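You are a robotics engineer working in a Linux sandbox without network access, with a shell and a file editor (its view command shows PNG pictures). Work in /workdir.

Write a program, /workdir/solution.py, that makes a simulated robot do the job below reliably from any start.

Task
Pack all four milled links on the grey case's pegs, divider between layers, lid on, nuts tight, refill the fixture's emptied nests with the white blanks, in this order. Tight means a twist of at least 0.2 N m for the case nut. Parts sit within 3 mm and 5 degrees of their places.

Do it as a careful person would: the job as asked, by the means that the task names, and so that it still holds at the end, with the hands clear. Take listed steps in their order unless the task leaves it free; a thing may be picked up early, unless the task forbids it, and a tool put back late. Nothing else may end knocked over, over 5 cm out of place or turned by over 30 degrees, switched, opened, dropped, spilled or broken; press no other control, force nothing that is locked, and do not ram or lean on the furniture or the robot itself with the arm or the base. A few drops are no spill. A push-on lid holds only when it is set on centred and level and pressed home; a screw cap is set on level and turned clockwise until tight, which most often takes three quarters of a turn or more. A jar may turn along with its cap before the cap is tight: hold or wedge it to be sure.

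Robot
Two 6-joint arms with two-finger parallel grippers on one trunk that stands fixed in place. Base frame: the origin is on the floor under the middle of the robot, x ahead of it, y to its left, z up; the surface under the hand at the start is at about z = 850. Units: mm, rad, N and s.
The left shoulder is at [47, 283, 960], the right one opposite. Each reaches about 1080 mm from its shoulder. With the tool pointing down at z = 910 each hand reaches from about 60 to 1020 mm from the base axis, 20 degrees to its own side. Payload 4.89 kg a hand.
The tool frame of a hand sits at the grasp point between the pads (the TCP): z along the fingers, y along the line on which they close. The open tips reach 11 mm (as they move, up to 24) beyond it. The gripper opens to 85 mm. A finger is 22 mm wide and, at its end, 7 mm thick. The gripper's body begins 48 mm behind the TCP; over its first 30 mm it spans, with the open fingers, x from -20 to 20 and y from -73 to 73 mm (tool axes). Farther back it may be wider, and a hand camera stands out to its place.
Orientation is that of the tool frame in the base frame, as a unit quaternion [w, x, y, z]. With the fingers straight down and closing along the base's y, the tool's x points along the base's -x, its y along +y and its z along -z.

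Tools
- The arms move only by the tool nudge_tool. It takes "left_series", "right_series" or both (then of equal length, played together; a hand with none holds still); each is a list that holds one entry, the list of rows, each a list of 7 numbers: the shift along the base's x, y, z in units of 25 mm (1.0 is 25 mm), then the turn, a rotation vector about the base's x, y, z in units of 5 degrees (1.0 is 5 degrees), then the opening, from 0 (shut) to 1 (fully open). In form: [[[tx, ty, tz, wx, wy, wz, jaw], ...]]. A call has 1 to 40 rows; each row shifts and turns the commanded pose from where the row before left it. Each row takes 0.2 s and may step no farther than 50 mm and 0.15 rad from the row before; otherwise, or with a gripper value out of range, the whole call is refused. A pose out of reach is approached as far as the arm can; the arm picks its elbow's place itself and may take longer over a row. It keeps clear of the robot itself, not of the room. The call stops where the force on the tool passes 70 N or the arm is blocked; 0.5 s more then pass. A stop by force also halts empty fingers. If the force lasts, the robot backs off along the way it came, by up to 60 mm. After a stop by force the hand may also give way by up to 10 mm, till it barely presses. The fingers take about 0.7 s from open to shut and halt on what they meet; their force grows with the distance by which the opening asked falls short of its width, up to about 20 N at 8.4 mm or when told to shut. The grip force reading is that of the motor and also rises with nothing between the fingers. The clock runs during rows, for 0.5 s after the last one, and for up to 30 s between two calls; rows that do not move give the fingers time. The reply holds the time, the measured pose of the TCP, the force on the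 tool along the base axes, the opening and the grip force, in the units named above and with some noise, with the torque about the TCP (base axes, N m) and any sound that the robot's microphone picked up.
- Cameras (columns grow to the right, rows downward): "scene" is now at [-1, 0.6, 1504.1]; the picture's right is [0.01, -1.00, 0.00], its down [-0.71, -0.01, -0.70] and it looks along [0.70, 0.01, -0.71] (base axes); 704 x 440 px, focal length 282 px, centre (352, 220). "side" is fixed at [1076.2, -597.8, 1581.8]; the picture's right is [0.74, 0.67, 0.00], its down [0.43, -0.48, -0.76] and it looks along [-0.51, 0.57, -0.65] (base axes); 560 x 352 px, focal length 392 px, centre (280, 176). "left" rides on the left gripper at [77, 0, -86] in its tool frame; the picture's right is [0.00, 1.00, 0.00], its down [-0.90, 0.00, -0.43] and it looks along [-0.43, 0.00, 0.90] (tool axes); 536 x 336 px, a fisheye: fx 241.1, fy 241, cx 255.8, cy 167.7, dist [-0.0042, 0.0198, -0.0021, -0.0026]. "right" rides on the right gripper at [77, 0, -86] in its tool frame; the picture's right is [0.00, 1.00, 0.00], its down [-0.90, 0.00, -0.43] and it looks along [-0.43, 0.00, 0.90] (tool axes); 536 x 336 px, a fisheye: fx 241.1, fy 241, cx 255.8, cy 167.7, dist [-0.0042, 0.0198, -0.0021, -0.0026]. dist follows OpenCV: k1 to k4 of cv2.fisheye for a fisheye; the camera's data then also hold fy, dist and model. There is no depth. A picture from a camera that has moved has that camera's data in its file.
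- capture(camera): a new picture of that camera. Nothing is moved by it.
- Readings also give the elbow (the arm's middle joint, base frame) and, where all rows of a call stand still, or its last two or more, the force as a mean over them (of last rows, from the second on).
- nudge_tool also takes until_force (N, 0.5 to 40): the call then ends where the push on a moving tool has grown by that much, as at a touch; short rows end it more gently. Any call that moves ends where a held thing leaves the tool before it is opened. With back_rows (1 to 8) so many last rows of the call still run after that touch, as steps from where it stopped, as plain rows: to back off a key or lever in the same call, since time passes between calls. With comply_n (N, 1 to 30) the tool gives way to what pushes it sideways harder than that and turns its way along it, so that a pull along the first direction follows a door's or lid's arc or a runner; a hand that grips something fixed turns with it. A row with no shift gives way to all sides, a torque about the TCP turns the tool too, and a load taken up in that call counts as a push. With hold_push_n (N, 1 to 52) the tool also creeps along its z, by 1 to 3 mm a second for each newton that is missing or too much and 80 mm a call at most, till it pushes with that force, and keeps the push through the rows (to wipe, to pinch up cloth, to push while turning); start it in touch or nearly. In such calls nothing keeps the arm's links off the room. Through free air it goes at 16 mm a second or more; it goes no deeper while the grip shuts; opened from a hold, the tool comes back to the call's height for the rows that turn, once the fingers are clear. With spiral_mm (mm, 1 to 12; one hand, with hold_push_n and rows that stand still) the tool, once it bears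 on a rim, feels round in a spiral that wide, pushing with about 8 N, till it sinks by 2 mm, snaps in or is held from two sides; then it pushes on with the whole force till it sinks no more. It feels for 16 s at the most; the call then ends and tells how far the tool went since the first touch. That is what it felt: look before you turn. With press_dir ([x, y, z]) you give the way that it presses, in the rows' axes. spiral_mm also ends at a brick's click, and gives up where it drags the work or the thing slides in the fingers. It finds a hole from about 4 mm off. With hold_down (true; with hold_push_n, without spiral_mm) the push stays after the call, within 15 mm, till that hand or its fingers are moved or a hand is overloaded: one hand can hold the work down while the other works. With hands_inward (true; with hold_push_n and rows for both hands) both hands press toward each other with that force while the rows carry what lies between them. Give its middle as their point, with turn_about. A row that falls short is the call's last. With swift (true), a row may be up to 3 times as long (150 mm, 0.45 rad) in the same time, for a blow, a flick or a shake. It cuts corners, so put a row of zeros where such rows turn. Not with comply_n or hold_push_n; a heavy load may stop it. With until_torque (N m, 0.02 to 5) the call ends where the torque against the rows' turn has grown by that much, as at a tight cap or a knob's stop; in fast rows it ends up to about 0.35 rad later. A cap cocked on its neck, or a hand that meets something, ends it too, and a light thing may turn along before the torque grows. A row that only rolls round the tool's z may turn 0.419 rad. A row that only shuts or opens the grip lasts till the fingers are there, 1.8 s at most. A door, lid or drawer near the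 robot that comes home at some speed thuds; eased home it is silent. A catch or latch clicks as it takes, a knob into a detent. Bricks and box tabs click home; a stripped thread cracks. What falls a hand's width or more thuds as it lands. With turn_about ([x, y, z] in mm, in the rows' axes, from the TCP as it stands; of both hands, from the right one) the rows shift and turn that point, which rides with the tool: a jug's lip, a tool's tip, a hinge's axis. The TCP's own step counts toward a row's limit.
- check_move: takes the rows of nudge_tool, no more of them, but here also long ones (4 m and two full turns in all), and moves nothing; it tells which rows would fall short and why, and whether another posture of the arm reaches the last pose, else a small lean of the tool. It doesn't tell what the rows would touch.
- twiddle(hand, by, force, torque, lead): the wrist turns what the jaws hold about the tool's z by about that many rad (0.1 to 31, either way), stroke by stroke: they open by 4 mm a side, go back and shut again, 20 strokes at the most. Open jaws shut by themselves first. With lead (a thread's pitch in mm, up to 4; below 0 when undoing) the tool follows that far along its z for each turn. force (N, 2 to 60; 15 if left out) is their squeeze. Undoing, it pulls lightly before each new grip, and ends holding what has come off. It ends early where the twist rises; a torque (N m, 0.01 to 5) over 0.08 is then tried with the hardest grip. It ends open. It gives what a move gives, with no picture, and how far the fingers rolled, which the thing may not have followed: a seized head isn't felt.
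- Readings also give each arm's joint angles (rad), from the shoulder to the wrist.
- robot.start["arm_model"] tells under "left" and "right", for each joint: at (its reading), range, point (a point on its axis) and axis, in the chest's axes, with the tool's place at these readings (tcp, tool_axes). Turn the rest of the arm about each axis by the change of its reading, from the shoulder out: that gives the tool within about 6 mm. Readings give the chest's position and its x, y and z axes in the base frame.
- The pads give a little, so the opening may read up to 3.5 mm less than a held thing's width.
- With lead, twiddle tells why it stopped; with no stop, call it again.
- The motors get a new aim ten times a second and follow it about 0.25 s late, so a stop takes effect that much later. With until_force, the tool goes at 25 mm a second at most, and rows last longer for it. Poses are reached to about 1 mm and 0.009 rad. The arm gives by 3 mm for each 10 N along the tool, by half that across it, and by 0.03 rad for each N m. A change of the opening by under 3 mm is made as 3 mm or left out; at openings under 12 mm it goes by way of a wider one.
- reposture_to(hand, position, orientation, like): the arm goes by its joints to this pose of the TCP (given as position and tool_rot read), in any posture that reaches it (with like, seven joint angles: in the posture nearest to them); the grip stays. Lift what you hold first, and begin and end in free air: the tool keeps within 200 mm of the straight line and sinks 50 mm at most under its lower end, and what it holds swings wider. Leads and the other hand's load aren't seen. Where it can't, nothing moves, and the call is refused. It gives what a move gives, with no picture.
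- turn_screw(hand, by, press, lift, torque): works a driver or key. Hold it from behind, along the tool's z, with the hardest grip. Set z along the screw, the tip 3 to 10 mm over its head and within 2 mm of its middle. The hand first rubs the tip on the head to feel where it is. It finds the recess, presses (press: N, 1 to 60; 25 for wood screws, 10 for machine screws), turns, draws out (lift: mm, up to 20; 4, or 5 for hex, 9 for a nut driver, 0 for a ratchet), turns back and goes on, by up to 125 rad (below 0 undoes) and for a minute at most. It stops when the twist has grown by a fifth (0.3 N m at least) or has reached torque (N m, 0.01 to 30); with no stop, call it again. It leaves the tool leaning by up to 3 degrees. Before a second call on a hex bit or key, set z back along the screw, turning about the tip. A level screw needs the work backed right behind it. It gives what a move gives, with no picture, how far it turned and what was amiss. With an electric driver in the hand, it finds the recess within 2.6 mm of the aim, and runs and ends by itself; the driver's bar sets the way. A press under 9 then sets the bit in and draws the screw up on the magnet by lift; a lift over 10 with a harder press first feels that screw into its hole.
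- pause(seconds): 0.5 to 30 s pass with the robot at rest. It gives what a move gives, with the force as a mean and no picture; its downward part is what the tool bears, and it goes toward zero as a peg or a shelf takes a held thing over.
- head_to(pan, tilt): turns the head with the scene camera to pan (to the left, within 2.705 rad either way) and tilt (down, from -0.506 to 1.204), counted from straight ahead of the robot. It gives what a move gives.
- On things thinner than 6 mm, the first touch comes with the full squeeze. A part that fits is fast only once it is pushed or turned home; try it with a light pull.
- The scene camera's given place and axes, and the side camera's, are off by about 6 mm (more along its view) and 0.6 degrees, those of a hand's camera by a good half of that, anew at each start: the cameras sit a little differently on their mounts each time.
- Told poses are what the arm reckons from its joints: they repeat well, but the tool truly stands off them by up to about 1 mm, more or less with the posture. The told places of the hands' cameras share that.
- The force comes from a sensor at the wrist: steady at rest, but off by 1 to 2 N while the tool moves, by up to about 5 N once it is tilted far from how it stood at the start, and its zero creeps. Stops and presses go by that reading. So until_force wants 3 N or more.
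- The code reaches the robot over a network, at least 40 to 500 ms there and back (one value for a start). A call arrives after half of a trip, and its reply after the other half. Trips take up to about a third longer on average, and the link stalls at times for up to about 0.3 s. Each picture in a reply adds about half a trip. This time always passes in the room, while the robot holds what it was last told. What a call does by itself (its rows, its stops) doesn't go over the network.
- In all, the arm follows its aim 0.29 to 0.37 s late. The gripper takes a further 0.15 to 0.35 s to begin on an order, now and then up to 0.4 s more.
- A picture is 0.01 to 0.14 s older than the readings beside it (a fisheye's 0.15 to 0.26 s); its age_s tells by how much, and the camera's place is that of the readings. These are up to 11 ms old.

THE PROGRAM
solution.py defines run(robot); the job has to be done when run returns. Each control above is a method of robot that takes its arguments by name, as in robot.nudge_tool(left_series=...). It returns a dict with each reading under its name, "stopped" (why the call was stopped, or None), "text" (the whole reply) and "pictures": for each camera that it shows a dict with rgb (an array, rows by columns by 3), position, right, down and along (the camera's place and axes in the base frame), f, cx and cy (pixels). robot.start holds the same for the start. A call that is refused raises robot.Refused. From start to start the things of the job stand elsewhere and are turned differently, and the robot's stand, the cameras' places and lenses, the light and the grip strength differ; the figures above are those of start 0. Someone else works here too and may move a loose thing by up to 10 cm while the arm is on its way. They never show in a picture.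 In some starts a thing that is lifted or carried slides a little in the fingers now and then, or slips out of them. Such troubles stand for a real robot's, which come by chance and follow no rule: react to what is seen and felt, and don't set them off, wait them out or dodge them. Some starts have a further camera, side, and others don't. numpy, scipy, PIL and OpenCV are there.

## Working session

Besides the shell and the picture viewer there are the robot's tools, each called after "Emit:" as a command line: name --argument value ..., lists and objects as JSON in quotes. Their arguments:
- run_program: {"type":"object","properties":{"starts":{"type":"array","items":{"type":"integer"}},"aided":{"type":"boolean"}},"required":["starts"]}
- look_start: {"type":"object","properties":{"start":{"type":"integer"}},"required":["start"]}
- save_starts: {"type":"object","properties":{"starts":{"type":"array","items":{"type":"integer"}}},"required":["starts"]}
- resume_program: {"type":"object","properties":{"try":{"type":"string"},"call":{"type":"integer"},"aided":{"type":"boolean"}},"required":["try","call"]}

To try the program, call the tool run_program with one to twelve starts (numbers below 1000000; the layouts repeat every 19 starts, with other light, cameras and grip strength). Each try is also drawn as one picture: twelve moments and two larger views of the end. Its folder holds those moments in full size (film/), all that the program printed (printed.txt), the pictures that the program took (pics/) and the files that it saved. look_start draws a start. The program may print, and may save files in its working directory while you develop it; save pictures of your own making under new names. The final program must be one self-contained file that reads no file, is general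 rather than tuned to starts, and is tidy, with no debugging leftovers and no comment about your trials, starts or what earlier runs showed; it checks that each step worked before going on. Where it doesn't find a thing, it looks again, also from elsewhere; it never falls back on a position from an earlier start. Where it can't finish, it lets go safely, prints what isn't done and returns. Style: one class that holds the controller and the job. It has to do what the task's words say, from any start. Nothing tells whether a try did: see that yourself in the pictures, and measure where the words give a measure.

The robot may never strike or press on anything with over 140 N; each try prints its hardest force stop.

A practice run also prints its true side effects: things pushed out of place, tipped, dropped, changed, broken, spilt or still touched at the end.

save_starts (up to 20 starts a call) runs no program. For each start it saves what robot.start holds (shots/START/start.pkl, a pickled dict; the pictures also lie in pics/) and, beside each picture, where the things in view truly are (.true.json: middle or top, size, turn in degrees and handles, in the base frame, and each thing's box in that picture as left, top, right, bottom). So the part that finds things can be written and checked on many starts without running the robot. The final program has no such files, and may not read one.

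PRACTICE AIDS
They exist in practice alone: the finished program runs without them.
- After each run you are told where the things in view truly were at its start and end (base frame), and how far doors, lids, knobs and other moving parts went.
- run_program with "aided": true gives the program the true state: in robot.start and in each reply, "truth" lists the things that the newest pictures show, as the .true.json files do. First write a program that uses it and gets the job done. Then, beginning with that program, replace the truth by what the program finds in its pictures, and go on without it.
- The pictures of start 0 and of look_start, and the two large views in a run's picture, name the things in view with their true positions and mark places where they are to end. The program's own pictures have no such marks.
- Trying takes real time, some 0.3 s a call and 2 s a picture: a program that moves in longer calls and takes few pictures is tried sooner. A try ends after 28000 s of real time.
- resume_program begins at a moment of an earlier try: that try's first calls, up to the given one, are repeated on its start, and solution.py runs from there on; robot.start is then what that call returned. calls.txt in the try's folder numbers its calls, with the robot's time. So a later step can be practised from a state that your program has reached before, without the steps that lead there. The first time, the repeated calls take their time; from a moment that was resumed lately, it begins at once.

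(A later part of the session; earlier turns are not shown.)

```bash
cd /workdir && cat src/5_handle.py src/6_nuts.py
```

```text
    # ------------------------------------------------------------------ picking

    @staticmethod
    def grasp_for(kind, lean, along=0.0):
        """The tool's pose in the frame of the part that it grips; along shifts it toward the camera's side."""
        if kind == "nut":
            return tool_pose(0, 0, 3.0 + tip_reach(GRIP_WIDTH[kind]))
        plate = kind in ("divider", "lid")
        along += KNOB_Y - 1.5 if kind == "divider" else 0
        sine = np.sin(np.radians(lean))
        tips = tool_pose(-along - 8 * sine, 0, 2.0 + plate * SIZE[kind][2] + 11 * sine, 0, lean)
        return frame(yaw=90 * plate) @ tips @ frame(z=-tip_reach(GRIP_WIDTH[kind]))

    @staticmethod
    def facing(part, grasp, heading):
        """The part's pose, end for end if that brings the tool's yaw nearer to this heading."""
        return min((part, part @ frame(yaw=180)), key=lambda pose: abs(yaw_of(pose @ grasp) - heading))

    def plan_grip(self, part, place, headings=(25, -25)):
        """The hand and grasp that best reach both the part and its place, and the reach that they have to spare."""
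        plans = []
        for hand, lean, heading in itertools.product(place.hands, (LEAN, 32, 38), headings):
            grasp = self.grasp_for(place.kind, lean, place.along)
            start = self.facing(part, grasp, heading) @ grasp
            end = self.facing(place.seat(), grasp, place.heading[hand]) @ grasp
            spare = min(self.spare_reach(hand, shifted(tool, z=z)) for tool in (start, end) for z in (0, 45))
            merit = (min(spare, 25) - 0.5 * (lean - LEAN) + 0.002 * SIDE[hand] * (start[1, 3] + end[1, 3])
                     - 0.001 * abs(yaw_of(start) - yaw_of(end)) - 30 * self.near_guard(start))
            plans.append(SimpleNamespace(hand=hand, grasp=grasp, tool=start, spare=spare, merit=merit))
        return max(plans, key=lambda plan: plan.merit)

    def near_guard(self, tool):
        """Whether the wrist would come close to the machine's guard, which hangs left of the fixture."""
        x, y, _ = carried(tool, (0, 0, -242)) - self.nests["left nest"][:3, 3]
        return x > -230 and y > -80

    def roomy_yaw(self, nut, others):
        """The turn of the fingers that keeps them clear of the case and of these other nuts."""
        def room(yaw):
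            line = carried(frame(*nut[:3, 3], yaw), box_corners((0,), np.linspace(-58, 58, 13), (0,)))[:, None, :2]
            walls = carried(self.case, MODELS["case"][:, POINT])[:, :2]
            gaps = [np.linalg.norm(line[3:-3] - other[:2, 3], axis=2).min() - 25 for other in others]
            return min(12, np.linalg.norm(line - walls, axis=2).min() - 15, *gaps)
        return max((0, 30, -30, 60, -60, 90), key=room)

    def pick_loose(self, part, place, freedom):
        """Picks up the part that was seen about here, and tells with which hand; None if it is not there."""
        kind, close = place.kind, False
        for _ in range(6):
            if close:
                self.move(plan.hand, shifted(plan.tool, z=30), step=25, still=2)
            else:
                plan = self.plan_grip(part, place)
                if plan.spare < 0:
                    return None
                rise = max(60, self.carry_height(plan.hand, plan.tool, plan.tool) - plan.tool[2, 3])
                self.travel(plan.hand, shifted(plan.tool, z=rise), FULL_OPENING)
            results = self.search(self.look(plan.hand), kind, part, 130, freedom=freedom, count=20 if kind == "nut" else 8)
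            poses = sorted((found.pose for found in results if found.support > 0.75 and self.is_loose(found)),
                           key=lambda pose: apart(pose, part))
            trace("  pick look", plan.hand, close, *map(show, results))  #DBG
            if not poses and not close:
                return None
            if not poses:
                close = False
                continue
            seen = frame(*poses[0][:3, 3], self.roomy_yaw(poses[0], poses[1:])) if kind == "nut" else poses[0]
            seen = self.facing(seen, plan.grasp, yaw_of(plan.tool))
            if close and apart(seen, part) < 5:
                self.pick(plan.hand, kind, seen, plan.grasp)
                if freedom != FALLEN:
                    self.free_spot = seen
                return plan.hand
            close, part, plan.tool = apart(seen, part) < 25, seen, seen @ plan.grasp
        return None

    def pick(self, hand, kind, part, grasp):
        """Closes the fingers on the part and lifts it a little."""
        tool, opening = part @ grasp, GRIP_WIDTH[kind] + 12
        self.move(hand, shifted(tool, z=22), opening=opening, step=20, still=2)
        self.lower(hand, 22, force=5.0, step=5.0)
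        short = self.pose(hand)[2, 3] - tool[2, 3]
        if short < 5:
            self.set_opening(hand, 0)
        trace("  grip", hand, kind, show(tool), "short", round(short, 1), "width", self.width(hand), self.readings[hand + "_grasp_force"], self.readings[hand + "_wrist_force"])  #DBG
        if short >= 5 or not -4 < self.width(hand) - GRIP_WIDTH[kind] < 2.5:
            self.let_go(hand, opening)
            raise RuntimeError(f"the fingers did not get hold of the {kind}")
        grip = np.linalg.inv(self.pose(hand)) @ part
        centring = carried(grip, carried(grasp, (0, 0, tip_reach(GRIP_WIDTH[kind]))))[1]
        self.held[hand], self.lost_at = SimpleNamespace(kind=kind, grip=shifted(grip, y=-centring)), None
        for view in self.overviews:
            view.emptied.append(part)
        self.move(hand, shifted(self.aim[hand], z=24), step=8)

    def let_go(self, hand, opening, rise=45.0):
        self.held[hand] = None
        self.set_opening(hand, opening)
        self.move(hand, shifted(self.aim[hand], z=rise), step=15)

    def measure_grip(self, hand):
        """Measures how the held part sits in the fingers, and returns the view of what lies around it."""
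        held, view = self.held[hand], self.look(hand)
        guess = view.tool @ held.grip
        found = self.fit(view, held.kind, guess, IN_HAND)
        change = six_of(np.linalg.inv(guess) @ found.pose)
        trace("  held", show(found), "change", change.round(2))  #DBG
        if found.support < 0.75:
            slides = itertools.product((0, -5, 5, -10, 10), (0, 6), (0, -8, 8))
            guesses = [view.tool @ small_move((x, 0, z, 0, tilt, 0)) @ held.grip for x, z, tilt in slides]
            found = max((self.fit(view, held.kind, guess, FALLEN) for guess in guesses), key=lambda fit: fit.support)
            trace("  held again", show(found), "change", six_of(np.linalg.inv(guess) @ found.pose).round(2))  #DBG
        elif held.kind not in ("divider", "lid") and np.abs(change[2:5]).max() < 2.5:
            found = self.fit(view, held.kind, guess, NOT_TIPPED)  # glare on a small part feigns a slight tilt
            trace("  held level", show(found), "change", six_of(np.linalg.inv(guess) @ found.pose).round(2))  #DBG
        if found.support > 0.6:
            held.grip = np.linalg.inv(view.tool) @ found.pose
        return self.without(view, self.part_solids(held.kind, view.tool @ held.grip))

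    # ------------------------------------------------------------------ placing

    def tool_for(self, hand, seat, heading):
        """The tool's pose with the held part at this seat."""
        grasp = np.linalg.inv(self.held[hand].grip)
        if self.held[hand].kind == "nut":
            seat = frame(*seat[:3, 3], heading - yaw_of(grasp))
        return self.facing(seat, grasp, heading) @ grasp

    def line_up(self, hand, place):
        """Measures the held part and its place in one picture, from beside the place or else from higher up."""
        (x, y), height = place.view_from
        for farther in (0, 0, 70, 0):
            seat = place.seat()
            tool = self.tool_for(hand, seat, place.heading[hand])
            aside = carried(frame(yaw=yaw_of(tool)), (x + farther, y, 0))
            self.travel(hand, shifted(tool, *aside[:2], self.bench[hand] + height + farther - seat[2, 3]))
            if place.measure(self.measure_grip(hand)) and apart(place.seat(), seat) < 15:
                trace("  seat", show(place.seat()))  #DBG
                return self.tool_for(hand, place.seat(), place.heading[hand])
        raise RuntimeError(f"the place of the {place.kind} could not be measured")

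    def insert(self, hand, tool, place, spread):
        """Lowers the held part into its place; where it lands on an edge, tries a little to the side."""
        self.move(hand, shifted(tool, z=self.aim[hand][2, 3] - tool[2, 3]), step=30)
        if self.lower(hand, self.aim[hand][2, 3] - tool[2, 3] - place.entry - 7, step=5.0):
            self.move(hand, shifted(self.aim[hand], z=10))
            return False
        for x, y in PROBES:
            self.settle(hand, shifted(tool, x * spread, y * spread, place.entry + 2), 0.45 * place.play)
            touched = self.lower(hand, place.entry + 6)
            short = self.pose(hand)[2, 3] - tool[2, 3]
            trace("  probe", x, y, "short", round(short, 2), "off", (self.pose(hand)[:2, 3] - tool[:2, 3]).round(2), self.readings[hand + "_wrist_force"], self.readings[hand + "_torque"])  #DBG
            if 1.5 < short < place.guided:
                self.lower(hand, short + 5, force=10.0)
                short = self.pose(hand)[2, 3] - tool[2, 3]
                trace("  pushed", round(short, 2))  #DBG
            if touched and short < 2.5:
                return True
            self.move(hand, shifted(self.aim[hand], z=place.entry + 4 - short), step=6.0)
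            if not touched:
                break
        return False

    def put(self, hand, place):
        """Sets the held part into its place and makes sure that it sits there."""
        if not any(self.insert(hand, self.line_up(hand, place), place, spread * place.play) for spread in (1, 2)):
            self.set_aside(hand)
            raise RuntimeError(f"the {place.kind} did not go into its place")
        self.let_go(hand, GRIP_WIDTH[place.kind] + place.release, place.view_from[1] + self.bench[hand] - place.seat()[2, 3])
        self.move(hand, opening=FULL_OPENING, still=3)
        if not self.sits(self.look(hand), place, felt=True):
            self.lost_at = place.seat()
            raise RuntimeError(f"the {place.kind} does not sit in its place")

    def sits(self, view, place, felt=False):
        """Whether the part is seen in its place. One that was felt to go in may be lost in the fixture's glare."""
        place.check(view)
        found = self.fit(view, place.kind, place.seat(), NOT_TIPPED if place.kind == "nut" else IN_HAND)
        miss = six_of(np.linalg.inv(place.seat()) @ found.pose)
        trace("  placed", show(found), miss.round(2))  #DBG
        if felt and place.kind == "blank" and found.support < 0.8:
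            return True
        return found.support > 0.6 and np.abs(miss[:3]).max() < 2.5 and np.abs(miss[3:]).max() < 3.5

    def set_aside(self, hand):
        """Lays the held part down where the last loose part was taken from."""
        kind = self.held[hand].kind
        tool = self.tool_for(hand, levelled(self.free_spot), 0)
        self.travel(hand, shifted(tool, z=30))
        self.lower(hand, 40)
        self.lost_at = self.pose(hand) @ self.held[hand].grip
        self.let_go(hand, GRIP_WIDTH[kind] + 12)

    # ------------------------------------------------------------------ tightening

    def twist(self, hand):
        return float(np.dot(self.readings[hand + "_torque"], self.pose(hand)[:3, 2]))

    def roll(self, hand, degrees, opening, step=23.0, still=0, **options):
        """Sets the opening and then rolls the tool about its own axis, clockwise for a positive angle."""
        self.jaw[hand] = opening / FULL_OPENING
        count = int(np.ceil(abs(degrees) / step))
        turning = [0.0, 0.0, 0.0, *map(float, self.aim[hand][:3, 2] * degrees / count / 5), self.jaw[hand]]
        resting = [0.0] * 6 + [self.jaw[hand]]
        rows = [resting] + [turning] * count + [resting] * still
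        self.readings.update(self.robot.nudge_tool(**{hand + "_series": [rows]}, **options))
        stopped = self.readings["stopped"]
        self.aim[hand] = self.pose(hand) if stopped else self.aim[hand] @ frame(yaw=degrees)
        trace("   roll", round(degrees), show(self.pose(hand)), self.width(hand), self.readings[hand + "_wrist_force"], self.readings[hand + "_torque"], self.readings["t"], (stopped or "")[:100], [(t["centre"], t["yaw"]) for t in self.readings.get("truth", []) if t["name"] in ("case nut", "link case")])  #DBG
        return stopped

    def hold_case(self, hand, end):
        """Presses shut fingers on the lid, at the corner farthest from the nut that is to be turned."""
        outward = SIDE[hand] * np.sign(self.case[1, 1])
        corner = carried(self.case, (-end * 58, outward * 42, CASE_RIM + 4))
        tool = tool_pose(*corner, 90 * SIDE[hand], 42) @ frame(-11, 0, -tip_reach(0))
        self.parked.discard(hand)
        self.fly(hand, shifted(tool, y=70 * SIDE[hand], z=80), 0)
        self.move(hand, shifted(tool, z=12), step=25)
        if not self.lower(hand, 18) or abs(self.pose(hand)[2, 3] - tool[2, 3]) > 5:
            raise RuntimeError("the second hand did not find the lid")
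        self.move(hand, still=5, hold_push_n=12, press_dir=[0, 0, -1], hold_down=True)
        trace("  holding", show(tool), show(self.pose(hand)), self.readings[hand + "_wrist_force"])  #DBG

    def release_case(self, hand):
        self.move(hand, shifted(self.pose(hand), z=25), shifted(self.pose(hand), y=70 * SIDE[hand], z=80), step=25)
        self.park(hand)

    def run_down(self, hand):
        """Turns the nut stroke by stroke until it is tight, and tells whether it is."""
        opening = GRIP_WIDTH["nut"] + 11
        for _ in range(14):
            self.roll(hand, yaw_of(self.aim[hand]) - 125, opening)
            idle = self.twist(hand)
            seated = self.roll(hand, 250, 0, until_torque=0.15)
            if self.width(hand) < GRIP_WIDTH["nut"] - 5:
                return False
            if seated or self.twist(hand) - idle < -0.1:
                self.roll(hand, min(0, yaw_of(self.aim[hand]) - 40) - 1, opening, still=2)
                idle = self.twist(hand)
                self.roll(hand, 30, 0, step=5.0, still=2)
                trace("  twist", self.twist(hand) - idle)  #DBG
                if abs(self.twist(hand) - idle) > 1.25 * TIGHT:
                    return True
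        return False

    def tighten(self, hand, end):
        """Runs down and tightens the nut on this end's stud while the other hand holds the case."""
        other, seat = HANDS[hand == "left"], self.case @ frame(end * STUD_X, 0, CASE_RIM + 4)
        self.travel(hand, shifted(tool_pose(*seat[:3, 3], -90 * SIDE[hand]), z=75), GRIP_WIDTH["nut"] + 11)
        self.lower(hand, 75 - 3.5 - tip_reach(GRIP_WIDTH["nut"]), step=5.0)
        try:
            self.hold_case(other, end)
            tight = self.run_down(hand)
        finally:
            self.let_go(hand, GRIP_WIDTH["nut"] + 11)
            self.release_case(other)
        if not tight:
            raise RuntimeError("the nut did not get tight")
        self.move(hand, opening=FULL_OPENING, still=3)
        view = self.look(hand)
        self.measure_case(view, "closed case")
        seat = self.case @ frame(end * STUD_X, 0, CASE_RIM + 4)
        found = self.fit(view, "nut", seat, (0.3, 0.3, 5, 0.1, 0.1, 1))
        trace("  tight nut", show(found), six_of(np.linalg.inv(seat) @ found.pose).round(2))  #DBG
```

```bash
cd /workdir && cat src/7_job.py; cat lg.sh pm.py dev.py; ls; ls runs 2>/dev/null | head
```

```text
    # ------------------------------------------------------------------ the places of the parts

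    def measure_case(self, view, kind="case"):
        found = self.find_near(view, kind, self.case)
        if found:
            self.case = found.pose
        return bool(found)

    def measure_divider(self, view):
        if not self.measure_case(view):
            return False
        found = self.fit(view, "divider", self.case @ frame(z=CASE_FLOOR + 16), (2, 2, 0.5, 0.1, 0.1, 1), self.case, (3.5, 2.5, 1.5, 1.5))
        trace("  divider in case", show(found), six_of(np.linalg.inv(self.case) @ found.pose).round(2))  #DBG
        if found.support > 0.6:
            self.divider_in_case = np.linalg.inv(self.case) @ found.pose
        return True

    def measure_nest(self, view, nest):
        found = self.find_near(view, nest, self.nests[nest])
        if found:
            self.nests[nest] = found.pose
        return bool(found)

    def place(self, kind, seat, **details):
        """What there is to know about setting a part down.

        seat gives the part's pose at its place, measure brings that up to date from a view, and check does so
        once the part is there. view_from is where the part is held for that view: a shift in the heading's axes
        and a height above the bench. The part may first touch at entry above its seat, is held by its guides
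        from guided on, and has play to all sides. The fingers open by release to let go.
        """
        place = SimpleNamespace(kind=kind, seat=seat, hands=HANDS, heading={"left": 90, "right": -90}, along=0.0,
                                measure=self.measure_case, view_from=((50, 0), 76), play=1.0, release=10)
        vars(place).update(details)
        vars(place).setdefault("check", place.measure)
        return place

    def link_place(self, layer, end):
        def seat():
            floor = self.divider_in_case @ frame(z=SIZE["divider"][2]) if layer else frame(z=CASE_FLOOR)
            return self.case @ floor @ frame(end * PEG_X, 0, 0, 90)
        return self.place("link", seat, measure=self.measure_divider if layer else self.measure_case,
                          view_from=((25, 0), 80), entry=PEG_HEIGHT + 1, guided=PEG_HEIGHT - 1.5, release=5)

    def divider_place(self):
        return self.place("divider", lambda: self.case @ frame(z=CASE_FLOOR + 16), entry=CASE_RIM - 20, guided=20)

    def lid_place(self):
        return self.place("lid", lambda: self.case @ frame(z=CASE_RIM), check=lambda view: self.measure_case(view, "closed case"),
                          view_from=((60, 0), 72), entry=STUD_TOP - CASE_RIM, guided=14.5, play=0.7)

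    def nut_place(self, end):
        return self.place("nut", lambda: self.case @ frame(end * STUD_X, 0, STUD_TOP - NUT_DROP),
                          hands=HANDS if end > 0 else ("left",), heading={"left": -90, "right": 90},
                          measure=lambda view: self.measure_case(view, "closed case"), view_from=((35, 0), 76),
                          entry=NUT_DROP, guided=4.5, play=0.8)

    def nest_place(self, nest, kind="blank"):
        heading, along = NEST_GRIP[nest]
        return self.place(kind, lambda: self.nests[nest] @ frame(yaw=90), hands=("left",), heading={"left": heading},
                          along=along, measure=lambda view: self.measure_nest(view, nest), view_from=((0, heading), 115),
                          entry=NEST_WALL, guided=11, play=0.6, release=6)

    # ------------------------------------------------------------------ the job

    def fetch_loose(self, place):
        for hint in self.hints(place.kind):
            hand = self.pick_loose(hint, place, ON_UNKNOWN_LEVEL if place.kind == "link" else RESTING)
            if hand:
                return hand
        raise RuntimeError(f"no loose {place.kind} was found")

    def fetch_from_nest(self, nest):
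        source = self.nest_place(nest, "link")
        heading = source.heading["left"]
        plan = self.plan_grip(source.seat(), source, (heading,))
        self.travel("left", shifted(plan.tool, z=45), FULL_OPENING)
        if not source.measure(self.look("left")):
            raise RuntimeError(f"the {nest} could not be measured")
        self.pick("left", "link", self.facing(source.seat(), plan.grasp, heading), plan.grasp)
        return "left"

    def fetch_fallen(self, place):
        """Looks for a part that was lost, at all heights at which it may have come to rest."""
        for distance in (260, 360):
            view = self.look_over(frame(*self.lost_at[:2, 3], BENCH_Z), distance)
            results = []
            for height in (0, 12, 24, 36, 48, 78, 94):
                centre = frame(*self.lost_at[:2, 3], self.bench[view.hand] + height)
                results += self.search(view, place.kind, centre, 0.6 * distance, freedom=FALLEN)
            trace("  fallen", *map(show, self.ranked(results)))  #DBG
            for found in filter(self.is_loose, self.ranked(results)[:4]):
                hand = self.pick_loose(found.pose, place, FALLEN)
                if hand:
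                    return hand
        return self.fetch_loose(place)

    def transfer(self, place, nest=None):
        """Brings a part to its place, from a nest or from where it lies loose, and copes with setbacks."""
        trace("=====", place.kind, nest, self.readings["t"], "call", self.robot.n)  #DBG
        for _ in range(6):
            try:
                hand = next((hand for hand in HANDS if self.held[hand]), None)
                if not hand and self.lost_at is not None:
                    hand = self.fetch_fallen(place)
                elif not hand:
                    hand = self.fetch_from_nest(nest) if nest else self.fetch_loose(place)
                self.put(hand, place)
                self.placed.append((place.kind, place.seat()))
                return hand
            except RuntimeError as setback:
                print(f"Setback: {setback}.")
                trace("!!!!! SETBACK", setback, "call", self.robot.n, show(self.lost_at))  #DBG
        raise RuntimeError(f"the {place.kind} could not be brought to its place")

    def get_ready(self):
        for lookout in LOOKOUTS[:2]:
            self.survey(*lookout)
        for hand in HANDS[::-1]:
            self.calibrate(hand)
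        for lookout in LOOKOUTS[2:4]:
            self.survey(*lookout)
        self.case = self.find_fixed("case")
        self.nests["right nest"] = self.find_fixed("right nest")
        self.nests["left nest"] = self.nests["right nest"] @ frame(y=NEST_PITCH)

    def work(self):
        steps = [
            ("finding the case and the fixture", self.get_ready),
            ("the first link", lambda: self.transfer(self.link_place(0, 1))),
            ("the second link", lambda: self.transfer(self.link_place(0, -1))),
            ("the divider", lambda: self.transfer(self.divider_place())),
            ("the third link", lambda: self.transfer(self.link_place(1, 1), "right nest")),
            ("the fourth link", lambda: self.transfer(self.link_place(1, -1), "left nest")),
            ("the lid", lambda: self.transfer(self.lid_place())),
            ("the far nut", lambda: self.tighten(self.transfer(self.nut_place(1)), 1)),
            ("the near nut", lambda: self.tighten(self.transfer(self.nut_place(-1)), -1)),
            ("the right blank", lambda: self.transfer(self.nest_place("right nest"))),
            ("the left blank", lambda: self.transfer(self.nest_place("left nest"))),
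        ]
        try:
            while steps:
                steps[0][1]()
                steps.pop(0)
                trace("STATE", {k: v for k, v in vars(self).items() if k in ("bench", "parked")}, "call", self.robot.n); dump(self, len(steps))  #DBG
            print("The job is done.")
        except (RuntimeError, self.robot.Refused) as failure:
            print(f"Stopped: {failure}. Not done: {', '.join(name for name, _ in steps)}.")
        self.withdraw()

    def withdraw(self):
        """Lays down what is still held and takes both hands clear of the work."""
        for hand in sorted(HANDS, key=lambda hand: not self.held[hand]):
            try:
                if self.held[hand]:
                    self.set_aside(hand)
                self.park(hand)
            except (RuntimeError, self.robot.Refused) as failure:
                print(f"The {hand} hand could not be taken clear: {failure}.")


def run(robot):
    robot = Counted(robot)  #DBG
    LinkPacker(robot).work()
class Counted:  #DBG
    def __init__(s, r): s.r = r; s.n = 0; s.start = r.start; s.Refused = r.Refused  #DBG
    def __getattr__(s, k): s.n += 1; return getattr(s.r, k)  #DBG
def dump(P, left):  #DBG
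    import pickle; pickle.dump(dict({k: v for k, v in vars(P).items() if k not in ("robot", "readings", "overviews")}, call=P.robot.n), open(f"state{11 - left}.pkl", "wb"))  #DBG
#!/bin/bash
# lg.sh run [pattern]
sed 's/stopped in row.*as was asked.*/TOUCH/' /workdir/runs/$1*/printed.txt | grep -v "^STATE" | grep -E "${2:-.}" | cut -c1-${3:-230}
import sys,glob,mont
run=glob.glob(f'/workdir/runs/{sys.argv[1]}_*')[0]
fs=sorted(f for f in glob.glob(run+'/pics/*.png') if not f.split('/')[-1].startswith('000'))
mont.mont('/workdir/v/a.png',[fs[int(i)-1] for i in sys.argv[4:]],int(sys.argv[2]),float(sys.argv[3]))
import pickle,glob,json,sys,os,cv2,numpy as np,importlib.util,types
def loadsol(files=None):
    src=''.join(open(f).read() for f in (files or sorted(glob.glob('/workdir/src/[0-9]_*.py'))))
    m=types.ModuleType('sol'); exec(compile(src,'sol','exec'),m.__dict__); return m
S=loadsol()
class FR:
    def __init__(s,st): s.start=st
def packer(st=None):
    return S.LinkPacker(FR(st or pickle.load(open('/workdir/shots/0/start.pkl','rb'))))
def pkl(P,f):
    d=pickle.load(open(f,'rb')); h=list(d['pictures'])[0]
    return P.view_of(h,d['pictures'][h],d['last'][h+'_gripper_width'])
def png(P,f,width=85.3):
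    pic=json.load(open(f[:-4]+'.json')); pic['rgb']=cv2.imread(f)[:,:,::-1].copy(); pic['dist']=np.array(pic['dist'])
    return P.view_of('left' if 'left' in os.path.basename(f) else 'right',pic,width)
def draw(P,v,items=(),sc=2,mask=True,inside=None):
    im=cv2.resize(v.lens['rgb'][:,:,::-1],None,fx=sc,fy=sc,interpolation=cv2.INTER_CUBIC)
    if mask:
        cs,_=cv2.findContours(cv2.resize(v.clear.astype(np.uint8),None,fx=sc,fy=sc,interpolation=0),cv2.RETR_LIST,1); cv2.drawContours(im,cs,-1,(255,0,255),1)
    for it in items:
        k,T=(it.kind,it.pose) if hasattr(it,'kind') else it
        M=P.visible_edges(v,S.MODELS[k],T,inside)
        for u in P.project(v,S.carried(T,M[:,:3])): cv2.circle(im,tuple(((u*sc+(sc-1)/2)*16).astype(int)),14,(0,255,0),-1,cv2.LINE_AA,4)
    return im
def d(f): return f'{f.kind} {np.round(f.pose[:3,3],1)} yaw {S.yaw_of(f.pose):.2f} tilt {S.tilt_of(f.pose):.2f} sup {f.support:.2f} holes {f.holes:.2f} seen {f.seen:.2f} doubt {f.doubt:.2f}'
__pycache__
base.py
build.sh
calL0.npy
dev.py
exp1.py
geo.py
geo2.py
kin.py
lay.py
lg.sh
mont.py
pics
pm.py
runs
shots
solution.py
src
start0
t1.py
t2.py
t3.py
t4.py
v
vis.py
002_start0
003_start0
004_start0
005_start0
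006_start0
007_start0
008_start0
009_start13
009_start3
009_start6
```

```bash
cd /workdir && ./lg.sh 009_start13 . 220 | tail -70; ls runs/009_start13 runs/009_start13/film; tail -20 runs/009_start13/calls.txt | cut -c1-300
```

```text
  placed <link (684.4 -175.8 872.3 y89.56 t1.60) sup 1.00 hol 1.00 seen 1.00 dbt 0.33> [ 0.01 -0.12  0.15  0.77 -1.38  0.02]
===== link left nest 240.8 call 128
   move left (806.0 288.0 1000.4 y-90.01 t25.49) -> (738.9 36.4 996.0 y7.67 t25.24) [-0.2, 0.0, 0.1] 85.1 
Setback: the left arm did not reach its goal.
!!!!! SETBACK the left arm did not reach its goal call 130 None
   move left (806.0 288.0 1000.4 y-90.01 t25.49) -> (740.4 47.3 996.3 y3.86 t25.22) [-0.3, 0.1, 0.0] 85.1 
Setback: the left arm did not reach its goal.
!!!!! SETBACK the left arm did not reach its goal call 131 None
   move left (806.0 288.0 1000.4 y-90.01 t25.49) -> (743.6 68.0 996.0 y-3.54 t24.95) [0.2, 0.2, -0.2] 85.1 
Setback: the left arm did not reach its goal.
!!!!! SETBACK the left arm did not reach its goal call 132 None
   picture 34 left (805.6 287.9 1000.6 y-89.94 t25.42) 85.1 t 251.1
  near <left nest (806.1 306.7 927.2 y0.01 t0.02) sup 0.92 hol 1.00 seen 0.96 dbt 0.06>
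  grip left link (806.1 288.3 955.6 y-89.99 t25.49) short -0.6 width 31.7 33.3 [-0.8, 0.9, -0.3]
   picture 35 left (627.1 -132.4 957.8 y89.03 t25.24) 31.7 t 264.8
  held <link (626.9 -150.8 928.9 y89.33 t1.71) sup 0.98 hol 0.97 seen 0.77 dbt 0.25> change [ 0.14  0.37  1.43  0.52 -1.6  -0.14]
  held level <link (627.1 -150.8 928.3 y89.29 t0.35) sup 0.89 hol 0.78 seen 0.77 dbt 0.09> change [ 0.1   0.2   0.89  0.   -0.12 -0.17]
  near <case (655.2 -175.8 850.0 y-0.01 t0.04) sup 0.98 hol 0.00 seen 0.80 dbt 0.07>
  divider in case <divider (655.9 -175.6 869.5 y-0.33 t0.03) sup 0.83 hol 0.00 seen 0.76 dbt 0.11> [ 7.100e-01  1.700e-01  1.951e+01 -1.000e-02  0.000e+00 -3.200e-01]
  seat (626.9 -175.5 872.5 y89.67 t0.03)
   settle 2 0.19
   move left (627.2 -157.2 895.6 y89.57 t25.46) -> (627.0 -157.7 907.1 y89.60 t25.34) [0.5, 0.3, -0.9] 31.7 TOUCH
  probe 0 0 short 7.48 off [-0.2  -0.58] [0.5, 0.3, -0.9] [-0.01, 0.05, -0.02]
   settle 1 0.43
   move left (627.1 -157.1 895.7 y89.50 t25.42) -> (627.2 -157.1 900.8 y89.41 t25.50) [0.6, 0.4, 0.6] 31.7 TOUCH
  probe 0 0 short 1.18 off [0.   0.02] [0.6, 0.4, 0.6] [-0.1, 0.09, -0.03]
   picture 36 left (627.3 -157.2 957.6 y89.41 t25.50) 84.8 t 284.5
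  near <case (654.8 -175.6 850.1 y0.05 t0.03) sup 0.98 hol 0.00 seen 0.91 dbt 0.06>
  divider in case <divider (655.9 -175.6 869.3 y0.03 t0.02) sup 0.62 hol 0.00 seen 0.88 dbt 0.11> [ 1.110e+00 -3.000e-02  1.926e+01 -1.000e-02  2.000e-02 -3.000e-02]
  placed <link (627.2 -175.8 872.9 y89.65 t0.45) sup 1.00 hol 1.00 seen 1.00 dbt 0.34> [-0.16 -0.27  0.56 -0.42  0.11 -0.38]
===== lid None 284.5 call 154
  sightings <lid (478.8 -355.1 850.1 y-54.12 t0.04) sup 1.00 hol 1.00 seen 1.00 dbt 0.21>
   picture 37 right (482.2 -352.0 953.3 y35.74 t25.65) 85.1 t 292.7
  pick look right False <lid (479.0 -355.1 850.2 y-54.14 t0.05) sup 1.00 hol 1.00 seen 0.71 dbt 0.09>
   picture 38 right (482.6 -353.1 908.7 y35.59 t25.50) 85.1 t 295.0
  pick look right True <lid (479.0 -354.8 850.1 y-54.09 t0.13) sup 1.00 hol 1.00 seen 0.75 dbt 0.08>
  grip right lid (482.9 -352.0 878.4 y35.91 t25.37) short -0.4 width 60.2 33.4 [1.0, 0.9, 0.6]
   picture 39 right (655.4 -240.1 950.3 y-89.58 t25.33) 60.2 t 308.0
  held <lid (654.9 -235.8 917.0 y-179.62 t0.48) sup 0.97 hol 1.00 seen 0.83 dbt 0.14> change [-0.2   0.12 -5.52  0.1  -0.18  0.17]
  near <case (654.7 -174.6 850.0 y0.18 t0.01) sup 1.00 hol 0.00 seen 0.52 dbt 0.10>
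  seat (654.7 -174.6 893.0 y0.18 t0.01)
   settle 0 0.27
   move right (654.5 -179.5 922.6 y-89.68 t25.61) -> (654.6 -179.7 926.5 y-89.74 t25.58) [2.0, 0.8, 1.2] 60.2 TOUCH
  probe 0 0 short -0.06 off [ 0.09 -0.16] [2.0, 0.8, 1.2] [-0.28, 0.25, 0.13]
   picture 40 right (654.4 -179.5 955.5 y-89.74 t25.58) 85.1 t 318.9
  near <closed case (654.7 -175.3 850.3 y0.16 t0.06) sup 0.92 hol 0.00 seen 0.80 dbt 0.08>
  placed <lid (654.7 -175.3 893.3 y0.17 t0.36) sup 0.85 hol 0.29 seen 0.74 dbt 0.10> [-0.03  0.04  0.01 -0.29 -0.04  0.  ]
===== nut None 318.9 call 173
  sightings <nut (492.8 -189.6 845.3 y0.00 t0.00) sup 1.00 hol 1.00 seen 1.00 dbt 0.48> <nut (517.3 -139.3 847.0 y0.00 t0.00) sup 1.00 hol 1.00 seen 1.00 dbt 0.63> <nut (863.3 -110.5 851.1 y-0.00 t0.00) sup 0.56 hol 0.44
   picture 41 right (492.4 -189.3 953.3 y0.23 t0.26) 85.1 t 323.5
  pick look right False <nut (518.7 -138.6 846.5 y0.00 t0.01) sup 0.98 hol 1.00 seen 1.00 dbt 0.45> <nut (493.6 -189.6 846.4 y0.00 t0.01) sup 0.96 hol 1.00 seen 1.00 dbt 0.35>
   picture 42 right (493.3 -189.2 904.2 y29.91 t0.11) 85.1 t 326.0
  pick look right True <nut (517.7 -138.6 848.3 y30.00 t0.01) sup 1.00 hol 1.00 seen 1.00 dbt 0.60> <nut (492.8 -189.1 848.4 y30.00 t0.01) sup 0.98 hol 1.00 seen 1.00 dbt 0.33>
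  grip right nut (492.8 -189.1 875.9 y30.00 t0.00) short -0.2 width 25.6 33.8 [0.6, 0.9, 0.2]
   picture 43 right (736.6 -139.5 953.7 y90.00 t0.16) 25.6 t 337.0
  held <nut (735.8 -139.4 927.4 y90.16 t0.80) sup 0.86 hol 0.88 seen 0.71 dbt 1.28> change [ 0.17  0.18  0.45 -0.55  0.25  0.  ]
  held level <nut (735.7 -139.1 927.0 y90.16 t0.21) sup 0.86 hol 0.88 seen 0.71 dbt 0.23> change [ 0.55  0.33  0.06 -0.01 -0.01 -0.  ]
  near <closed case (653.6 -175.4 850.0 y0.19 t0.03) sup 0.98 hol 0.00 seen 0.96 dbt 0.09>
  seat (735.7 -175.1 902.4 y0.19 t0.03)
   settle 1 0.32
   move right (736.0 -175.6 925.8 y89.96 t0.05) -> (736.2 -175.2 933.7 y89.92 t0.00) [-0.1, 0.2, 0.0] 25.6 TOUCH
  probe 0 0 short 3.95 off [0.21 0.45] [-0.1, 0.2, 0.0] [-0.04, -0.01, 0.0]
   move right (736.2 -175.2 924.7 y89.92 t0.00) -> (736.1 -175.0 928.4 y89.92 t0.16) [-1.4, 0.5, 8.2] 25.6 
  pushed -1.35
   move right (736.1 -175.0 952.2 y89.92 t0.16) -> (736.1 -175.2 948.0 y89.92 t0.16) [-0.2, 0.6, -0.4] 36.5 
   picture 44 right (736.1 -175.2 947.9 y89.92 t0.16) 85.1 t 350.8
  near <closed case (653.2 -175.4 850.2 y-0.09 t0.04) sup 0.79 hol 0.00 seen 0.90 dbt 0.11>
  placed <nut (735.6 -175.2 902.6 y-0.09 t0.07) sup 0.92 hol 0.81 seen 1.00 dbt 0.20> [ 0.4   0.29 -0.17 -0.03  0.    0.  ]
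   move left (595.1 -108.5 902.2 y90.11 t42.01) -> (594.9 -108.7 918.6 y90.42 t42.02) [0.0, 0.4, 1.0] 0.0 TOUCH
Stopped: the second hand did not find the lid. Not done: the far nut, the near nut, the right blank, the left blank.
runs/009_start13:
calls.txt
film
film.png
pics
printed.txt
solution.py
state1.pkl
state2.pkl
state3.pkl
state4.pkl
state5.pkl
state6.pkl
state7.pkl

runs/009_start13/film:
00_0s.png
01_22s.png
02_42s.png
03_69s.png
04_89s.png
05_119s.png
06_145s.png
07_182s.png
08_214s.png
09_265s.png
10_311s.png
11_377s.png
186 341.3 s nudge_tool
187 342.5 s nudge_tool
188 344.1 s nudge_tool
189 345.6 s nudge_tool
190 347.4 s nudge_tool
191 348.7 s nudge_tool
192 350.8 s nudge_tool
193 351.0 s capture
194 352.4 s nudge_tool
195 354.0 s nudge_tool
196 356.9 s nudge_tool
197 360.9 s nudge_tool
198 362.6 s nudge_tool
199 363.8 s nudge_tool
200 364.9 s nudge_tool
201 366.4 s nudge_tool
202 368.6 s nudge_tool
203 372.5 s nudge_tool
204 373.5 s nudge_tool
205 377.2 s nudge_tool
```

```bash
cd /workdir && cat kin.py; cat exp1.py; cat lay.py; python3 lay.py
```

```text
import numpy as np,pickle
from scipy.spatial.transform import Rotation as Rot
from base import *
st=pickle.load(open('shots/0/start.pkl','rb'))
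def fk(h,q):
    m=st['arm_model'][h]; R=np.eye(3); t=np.zeros(3); pts=[]
    for i in range(7):
        ax=np.array(m['axis'][i]); p=np.array(m['point'][i])
        pts.append(R@p+t+[0,0,960])
        if i==2: continue
        Ri=Rot.from_rotvec(ax/np.linalg.norm(ax)*(q[i]-m['at'][i])).as_matrix()
        t=R@(p-Ri@p)+t; R=R@Ri
    return R@np.array(m['tcp'])+t+[0,0,960], R@np.array(m['tool_axes']).T, pts
def arm(h,p,R):
    s=1 if h=='left' else -1
    base=np.array([60,420*s,960.]); W=p-242*R[:,2]-base
    d=np.hypot(*W[:2]); a=np.arctan2(W[1],W[0])+s*np.arcsin(133.3/d)
    e=np.array([np.cos(a),np.sin(a),0]); n=np.array([-e[1],e[0],0])
    a5=np.cross(R[:,2],n); a5/=np.linalg.norm(a5)
    w1=W+s*133.3*n-99.7*a5
    roll=np.degrees(np.arctan2(np.cross(-a5,R[:,0])@(-R[:,2]),-a5@R[:,0]))
    return 817.2-np.linalg.norm(w1),roll,w1+base
if __name__=='__main__':
    for h in('left','right'):
        m=st['arm_model'][h]; P=np.array(m['point']); 
        p,R,_=fk(h,m['at']); print(arm(h,p,R),np.degrees(m['at'][6]),P[4]+[0,0,960], np.linalg.norm(P[3]-P[0]),np.linalg.norm(P[4]-P[3]),np.linalg.norm(P[5]-P[4]))
    for nest in [(806,101),(856,51),(906,1),(856,101),(856,1),(906,151),(806,1),(856,-49),(806,-49)]:
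        o=[]
        for h,yaw in(('left',90),('right',-90)):
            o.append([ [int(arm(h,np.array([*nest,z])+0,Rz(yaw)@Ry(t)@DOWN)[0]) for z in (955,1000)] for t in (0,15,25,35,45)])
        print(nest,o)
    print(Rz(90)@Ry(25)@DOWN)

def tr(P,*names):
    return [(t['name'],t['centre'],t.get('yaw'),t.get('tilt'),t.get('foot_top_z'),{k:v for k,v in t.items() if k not in('name','centre','yaw','tilt','foot_top_z','size','box')}) for t in P.readings.get('truth',[]) if any(n in t['name'] for n in names)]
def run(robot):
    robot=Counted(robot); P=LinkPacker(robot)
    P.mount_error['left']=small_move(np.array([-0.5,0.5,1.87,-0.26,0.7,0.0])); P.mount_error['right']=small_move(np.array([-0.9,-1.0,0.5,-0.15,0.15,-0.42]))
    P.bench={'left':850.4,'right':850.5}; P.parked={'left'}
    P.case=frame(654,-25.5,850.4,0.3); P.nests['right nest']=frame(806,101,927)
    def measure(view):
        f=P.fit(view,'lid',P.case@frame(z=43)); trace(' lid',show(f)); P.case=f.pose@frame(z=-43); return True
    for side,hint in ((1,frame(521,12,850)),(-1,frame(454,-60,850))):
        place=P.place_in_case('nut',lambda:P.case@frame(side*82,0,59),hands=('right',),heading={'right':-90},measure=measure,view_from=((35,0,0),75))
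        hand=P.pick_loose('nut',hint,place,RESTING)
        tool=P.line_up(hand,place)
        P.travel(hand,shifted(tool,z=12))
        P.settle(hand,shifted(tool,z=3))
        P.lower(hand,15,step=2)
        trace('short',P.pose(hand)[2,3]-tool[2,3],P.readings['text'],tr(P,'nut','link case'))
        P.look(hand)
        P.held[hand]=None
        for i in range(12):
            r=robot.twiddle(hand=hand,by=6.283 if i else 3,lead=1.0,torque=0.3); P.readings.update(r)
            trace(i,r['stopped'],show(P.pose(hand)),r['right_wrist_force'],r['right_torque'],r['right_gripper_width'],r['t'],tr(P,'nut','link case'))
            if i<1 or r['stopped']: trace(r['text'])
            if r['stopped']: break
        trace(r['text'])
        P.aim[hand]=P.pose(hand); P.jaw[hand]=0.6
        P.look(hand)
        P.let_go(hand,50)
        P.move(hand,still=3); P.look(hand)
import json,glob,pickle
for s in range(19):
    th={}
    for f in glob.glob(f'shots/{s}/pics/*.true.json'):
        for t in json.load(open(f))['things']:
            th[(t['name'],tuple(t.get('centre',t.get('top',[]))))]=t
    st=pickle.load(open(f'shots/{s}/start.pkl','rb'))
    print('==',s,list(st['pictures'])[3:],st['left_position'],st['right_position'],st['head pan, tilt'])
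    by={}
    for k in sorted(th):
        t=th[k]
        by.setdefault(t['name'],[]).append(str([int(x) for x in k[1]]+[t.get('yaw')]).replace(' ','')+str({a:b for a,b in t.items() if a not in('name','centre','yaw','size','tilt','foot_top_z','box')} or ''))
    print('  ','; '.join(n.split()[-1][:4]+('W' if 'white' in n else '')+' '+' '.join(v) for n,v in by.items()))
== 0 ['side'] [505.7, 241.3, 1168.9] [456.2, -130.3, 1186.8] [0.007, 0.794]
   blan [638,-180,862,2.0] [706,-177,862,-3.0]; divi [504,128,860,97.0]; lid [446,-186,861,-90.0]; nut [454,-60,858,-12.0] [521,12,858,-14.0]; fixt [816,285,922,0.0]; case [655,-25,879,0.0]; link [638,-350,862,-2.0] [706,-350,862,3.0] [806,101,935,0.0] [806,457,935,0.0]; blan [745,-180,861,0.0]; blanW [458,345,858,66.0] [523,254,858,-67.0]
== 1 ['side'] [576.2, 317.2, 1147.6] [456.7, -127.2, 1231.3] [-0.052, 0.757]
   blan [688,-230,862,2.0] [915,407,935,0.0]; divi [545,80,860,94.0]; lid [560,-295,861,89.0]; nut [519,-40,858,146.0] [554,-113,858,-37.0]; fixt [866,235,922,0.0]; case [705,-75,879,0.0]; link [688,-400,862,-2.0] [756,-400,862,3.0] [856,51,935,0.0] [856,407,935,0.0]; guar [756,598,1343,None]{'handles': [[673.0, 580.0, 1332.0]], 'moves': 'turns', 'axis': [0.0, 0.0, -1.0], 'pivot': [770.0, 725.0, 1417.0], 'now': 0.0, 'shut_open': [0.0, 100.0]}; blanW [555,188,858,95.0] [574,301,858,63.0]
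== 2 ['side'] [477.4, 293.9, 1235.1] [462.4, -107.4, 1199.4] [0.003, 0.789]
   blan [638,-180,862,2.0] [706,-177,862,-3.0]; divi [484,129,860,105.0]; lid [506,-249,861,85.0]; nut [492,2,858,28.0] [519,-84,858,-20.0]; case [655,-25,879,0.0]; link [638,-350,862,-2.0] [706,-350,862,3.0] [806,101,935,0.0] [806,457,935,0.0]; guar [706,648,1343,None]{'handles': [[623.0, 630.0, 1332.0]], 'moves': 'turns', 'axis': [0.0, 0.0, -1.0], 'pivot': [720.0, 775.0, 1417.0], 'now': 0.0, 'shut_open': [0.0, 100.0]}; blanW [467,324,858,96.0] [493,259,858,103.0]
== 3 ['side'] [496.3, 260.0, 1219.5] [517.3, -216.3, 1145.1] [-0.131, 0.74]
   blan [738,-280,862,2.0] [806,-277,862,-3.0]; divi [598,36,860,101.0]; lid [593,-322,861,78.0]; nut [545,-111,858,10.0] [592,-122,858,-14.0]; case [755,-125,879,0.0]; link [738,-450,862,-2.0] [806,-450,862,3.0] [906,1,935,0.0] [906,357,935,0.0]; guar [806,548,1343,None]{'handles': [[723.0, 530.0, 1332.0]], 'moves': 'turns', 'axis': [0.0, 0.0, -1.0], 'pivot': [820.0, 675.0, 1417.0], 'now': 0.0, 'shut_open': [0.0, 100.0]}; blan [845,-280,861,0.0]; blanW [566,149,858,88.0] [584,236,858,86.0]
== 4 ['side'] [499.4, 331.4, 1236.7] [534.6, -169.4, 1155.8] [-0.017, 0.777]
   blan [688,-180,862,2.0] [756,-177,862,-3.0] [824,-180,862,1.0]; divi [564,135,860,106.0]; lid [483,-186,861,100.0]; nut [506,18,858,-30.0] [572,3,858,-16.0]; case [705,-25,879,0.0]; link [688,-350,862,-2.0] [756,-350,862,3.0] [856,101,935,0.0] [856,457,935,0.0]; guar [756,648,1343,None]{'handles': [[673.0, 630.0, 1332.0]], 'moves': 'turns', 'axis': [0.0, 0.0, -1.0], 'pivot': [770.0, 775.0, 1417.0], 'now': 0.0, 'shut_open': [0.0, 100.0]}; blan [795,-180,861,0.0]; blanW [553,268,858,86.0] [563,330,858,96.0]
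== 5 ['side'] [516.6, 216.5, 1194.1] [520.8, -207.3, 1208.3] [-0.061, 0.735]
   blan [688,-280,862,2.0] [756,-277,862,-3.0]; divi [572,31,860,-31.0]; lid [538,-311,861,95.0]; nut [519,-86,858,6.0] [523,-146,858,30.0]; case [705,-125,879,0.0]; link [688,-450,862,-2.0] [756,-450,862,3.0] [856,1,935,0.0] [856,357,935,0.0]; guar [756,548,1343,None]{'handles': [[673.0, 530.0, 1332.0]], 'moves': 'turns', 'axis': [0.0, 0.0, -1.0], 'pivot': [770.0, 675.0, 1417.0], 'now': 0.0, 'shut_open': [0.0, 100.0]}; blanW [526,265,858,74.0] [550,155,858,90.0]
== 6 ['side'] [597.4, 453.5, 1176.7] [469.8, -61.2, 1183.2] [0.08, 0.679]
   blan [738,-130,862,2.0] [965,507,935,0.0]; divi [622,182,860,90.0]; lid [613,-175,861,91.0]; nut [586,-34,858,-4.0] [608,27,858,-46.0]; fixt [916,335,922,0.0]; case [755,25,879,0.0]; link [738,-300,862,-2.0] [806,-300,862,3.0] [906,151,935,0.0] [906,507,935,0.0]; guar [806,698,1343,None]{'handles': [[723.0, 680.0, 1332.0]], 'moves': 'turns', 'axis': [0.0, 0.0, -1.0], 'pivot': [820.0, 825.0, 1417.0], 'now': 0.0, 'shut_open': [0.0, 100.0]}; blanW [598,378,858,92.0] [606,302,858,106.0]
== 7 ['side'] [435.6, 186.9, 1230.7] [519.4, -210.6, 1174.1] [0.019, 0.815]
   blan [638,-280,862,2.0] [706,-277,862,-3.0] [774,-280,862,1.0]; divi [512,28,860,96.0]; lid [412,-255,861,97.0]; nut [415,-85,858,4.0] [462,-114,858,22.0]; case [655,-125,879,0.0]; link [638,-450,862,-2.0] [706,-450,862,3.0] [806,1,935,0.0] [806,357,935,0.0]; blan [745,-280,861,0.0]; blanW [469,153,858,107.0] [512,255,858,116.0]
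== 8 ['side'] [433.6, 191.1, 1227.4] [421.3, -217.8, 1254.1] [-0.054, 0.744]
   divi [532,20,860,93.0]; lid [534,-307,861,88.0]; nut [493,-145,858,17.0] [574,-95,858,-7.0]; link [688,-450,862,-2.0] [756,-450,862,3.0] [856,1,935,0.0] [856,357,935,0.0]; blanW [510,217,858,65.0] [573,138,858,81.0]
== 9 ['side'] [519.1, 213.8, 1151.9] [441.0, -173.6, 1254.0] [-0.03, 0.766]
   divi [543,70,860,84.0]; lid [497,-237,861,68.0]; nut [477,-46,858,-17.0] [530,-94,858,17.0]; fixt [866,235,922,0.0]; case [705,-75,879,0.0]; link [688,-400,862,-2.0] [756,-400,862,3.0] [856,51,935,0.0] [856,407,935,0.0]; blanW [520,282,858,54.0] [557,202,858,93.0]
== 10 ['side'] [458.8, 322.3, 1196.0] [458.1, -123.8, 1205.2] [0.07, 0.763]
   blan [638,-180,862,2.0] [706,-177,862,-3.0]; divi [516,125,860,100.0]; lid [478,-215,861,89.0]; nut [472,11,858,105.0] [477,-56,858,-28.0]; case [655,-25,879,0.0]; link [638,-350,862,-2.0] [706,-350,862,3.0] [806,101,935,0.0] [806,457,935,0.0]; guar [706,648,1343,None]{'handles': [[623.0, 630.0, 1332.0]], 'moves': 'turns', 'axis': [0.0, 0.0, -1.0], 'pivot': [720.0, 775.0, 1417.0], 'now': 0.0, 'shut_open': [0.0, 100.0]}; blanW [500,272,858,90.0] [509,361,858,71.0]
== 11 ['side'] [584.3, 424.7, 1187.1] [382.3, -67.8, 1214.9] [0.003, 0.796]
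   blan [865,457,935,0.0]; divi [521,119,860,94.0]; lid [495,-225,861,91.0]; nut [457,20,858,-3.0] [478,-48,858,-30.0]; fixt [816,285,922,0.0]; case [655,-25,879,0.0]; link [638,-350,862,-2.0] [706,-350,862,3.0] [806,101,935,0.0] [806,457,935,0.0]; guar [706,648,1343,None]{'handles': [[623.0, 630.0, 1332.0]], 'moves': 'turns', 'axis': [0.0, 0.0, -1.0], 'pivot': [720.0, 775.0, 1417.0], 'now': 0.0, 'shut_open': [0.0, 100.0]}; blanW [465,360,858,-55.0] [487,249,858,85.0]
== 12 ['side'] [510.9, 230.3, 1197.8] [453.4, -138.0, 1223.6] [0.01, 0.733]
   blan [688,-230,862,2.0]; divi [562,87,860,88.0]; lid [554,-288,861,79.0]; nut [524,-68,858,29.0] [534,-128,858,91.0]; case [705,-75,879,0.0]; link [688,-400,862,-2.0] [756,-400,862,3.0] [856,51,935,0.0] [856,407,935,0.0]; blanW [557,204,858,-106.0] [575,293,858,76.0]
== 13 ['side'] [544.8, 130.8, 1152.8] [547.8, -247.1, 1174.5] [-0.131, 0.787]
   blan [638,-330,862,2.0] [706,-327,862,-3.0] [774,-330,862,1.0]; divi [501,-24,860,84.0]; lid [479,-355,861,126.0]; nut [493,-190,858,-23.0] [517,-140,858,-18.0]; fixt [816,135,922,0.0]; case [655,-175,879,0.0]; link [638,-500,862,-2.0] [706,-500,862,3.0] [806,-49,935,0.0] [806,307,935,0.0]; blan [745,-330,861,0.0]; blanW [492,98,858,106.0] [493,221,858,99.0]
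== 14 ['side'] [553.2, 279.0, 1205.6] [545.0, -130.6, 1156.3] [0.066, 0.737]
   blan [688,-180,862,2.0] [756,-177,862,-3.0] [824,-180,862,1.0]; divi [546,140,860,91.0]; lid [527,-186,861,98.0]; nut [492,24,858,-116.0] [561,-25,858,-3.0]; fixt [866,285,922,0.0]; case [705,-25,879,0.0]; link [688,-350,862,-2.0] [756,-350,862,3.0] [856,101,935,0.0] [856,457,935,0.0]; blan [795,-180,861,0.0]; blanW [491,323,858,78.0] [511,253,858,85.0]
== 15 ['side'] [461.2, 110.8, 1166.7] [435.1, -187.7, 1251.1] [-0.091, 0.775]
   divi [553,-12,860,92.0]; lid [437,-263,861,94.0]; nut [512,-130,858,-3.0] [550,-198,858,-6.0]; link [688,-500,862,-2.0] [756,-500,862,3.0] [856,-49,935,0.0] [856,307,935,0.0]; blanW [554,214,858,161.0] [560,101,858,82.0]
== 16 ['side'] [481.0, 288.3, 1254.7] [382.7, -66.0, 1212.5] [0.044, 0.78]
   blan [638,-180,862,2.0]; divi [484,121,860,92.0]; lid [476,-221,861,74.0]; nut [509,-68,858,9.0] [512,10,858,2.0]; case [655,-25,879,0.0]; link [638,-350,862,-2.0] [706,-350,862,3.0] [806,101,935,0.0] [806,457,935,0.0]; guar [706,648,1343,None]{'handles': [[623.0, 630.0, 1332.0]], 'moves': 'turns', 'axis': [0.0, 0.0, -1.0], 'pivot': [720.0, 775.0, 1417.0], 'now': 0.0, 'shut_open': [0.0, 100.0]}; blanW [458,251,858,79.0] [515,346,858,90.0]
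== 17 ['side'] [534.6, 170.7, 1184.1] [500.6, -253.8, 1235.6] [-0.044, 0.738]
   blan [688,-280,862,2.0]; divi [564,39,860,103.0]; lid [533,-311,861,100.0]; nut [486,-127,858,11.0] [518,-76,858,36.0]; fixt [866,185,922,0.0]; case [705,-125,879,0.0]; link [688,-450,862,-2.0] [756,-450,862,3.0] [856,1,935,0.0] [856,357,935,0.0]; blanW [513,153,858,-97.0] [572,247,858,85.0]
== 18 ['side'] [496.4, 258.5, 1239.4] [581.7, -243.2, 1168.1] [-0.129, 0.737]
   blan [738,-280,862,2.0] [806,-277,862,-3.0] [874,-280,862,1.0]; divi [617,23,860,91.0]; lid [578,-320,861,93.0]; nut [538,-95,858,-24.0] [597,-79,858,12.0]; case [755,-125,879,0.0]; link [738,-450,862,-2.0] [806,-450,862,3.0] [906,1,935,0.0] [906,357,935,0.0]; guar [806,548,1343,None]{'handles': [[723.0, 530.0, 1332.0]], 'moves': 'turns', 'axis': [0.0, 0.0, -1.0], 'pivot': [820.0, 675.0, 1417.0], 'now': 0.0, 'shut_open': [0.0, 100.0]}; blan [845,-280,861,0.0]; blanW [594,137,858,91.0] [614,260,858,71.0]
```

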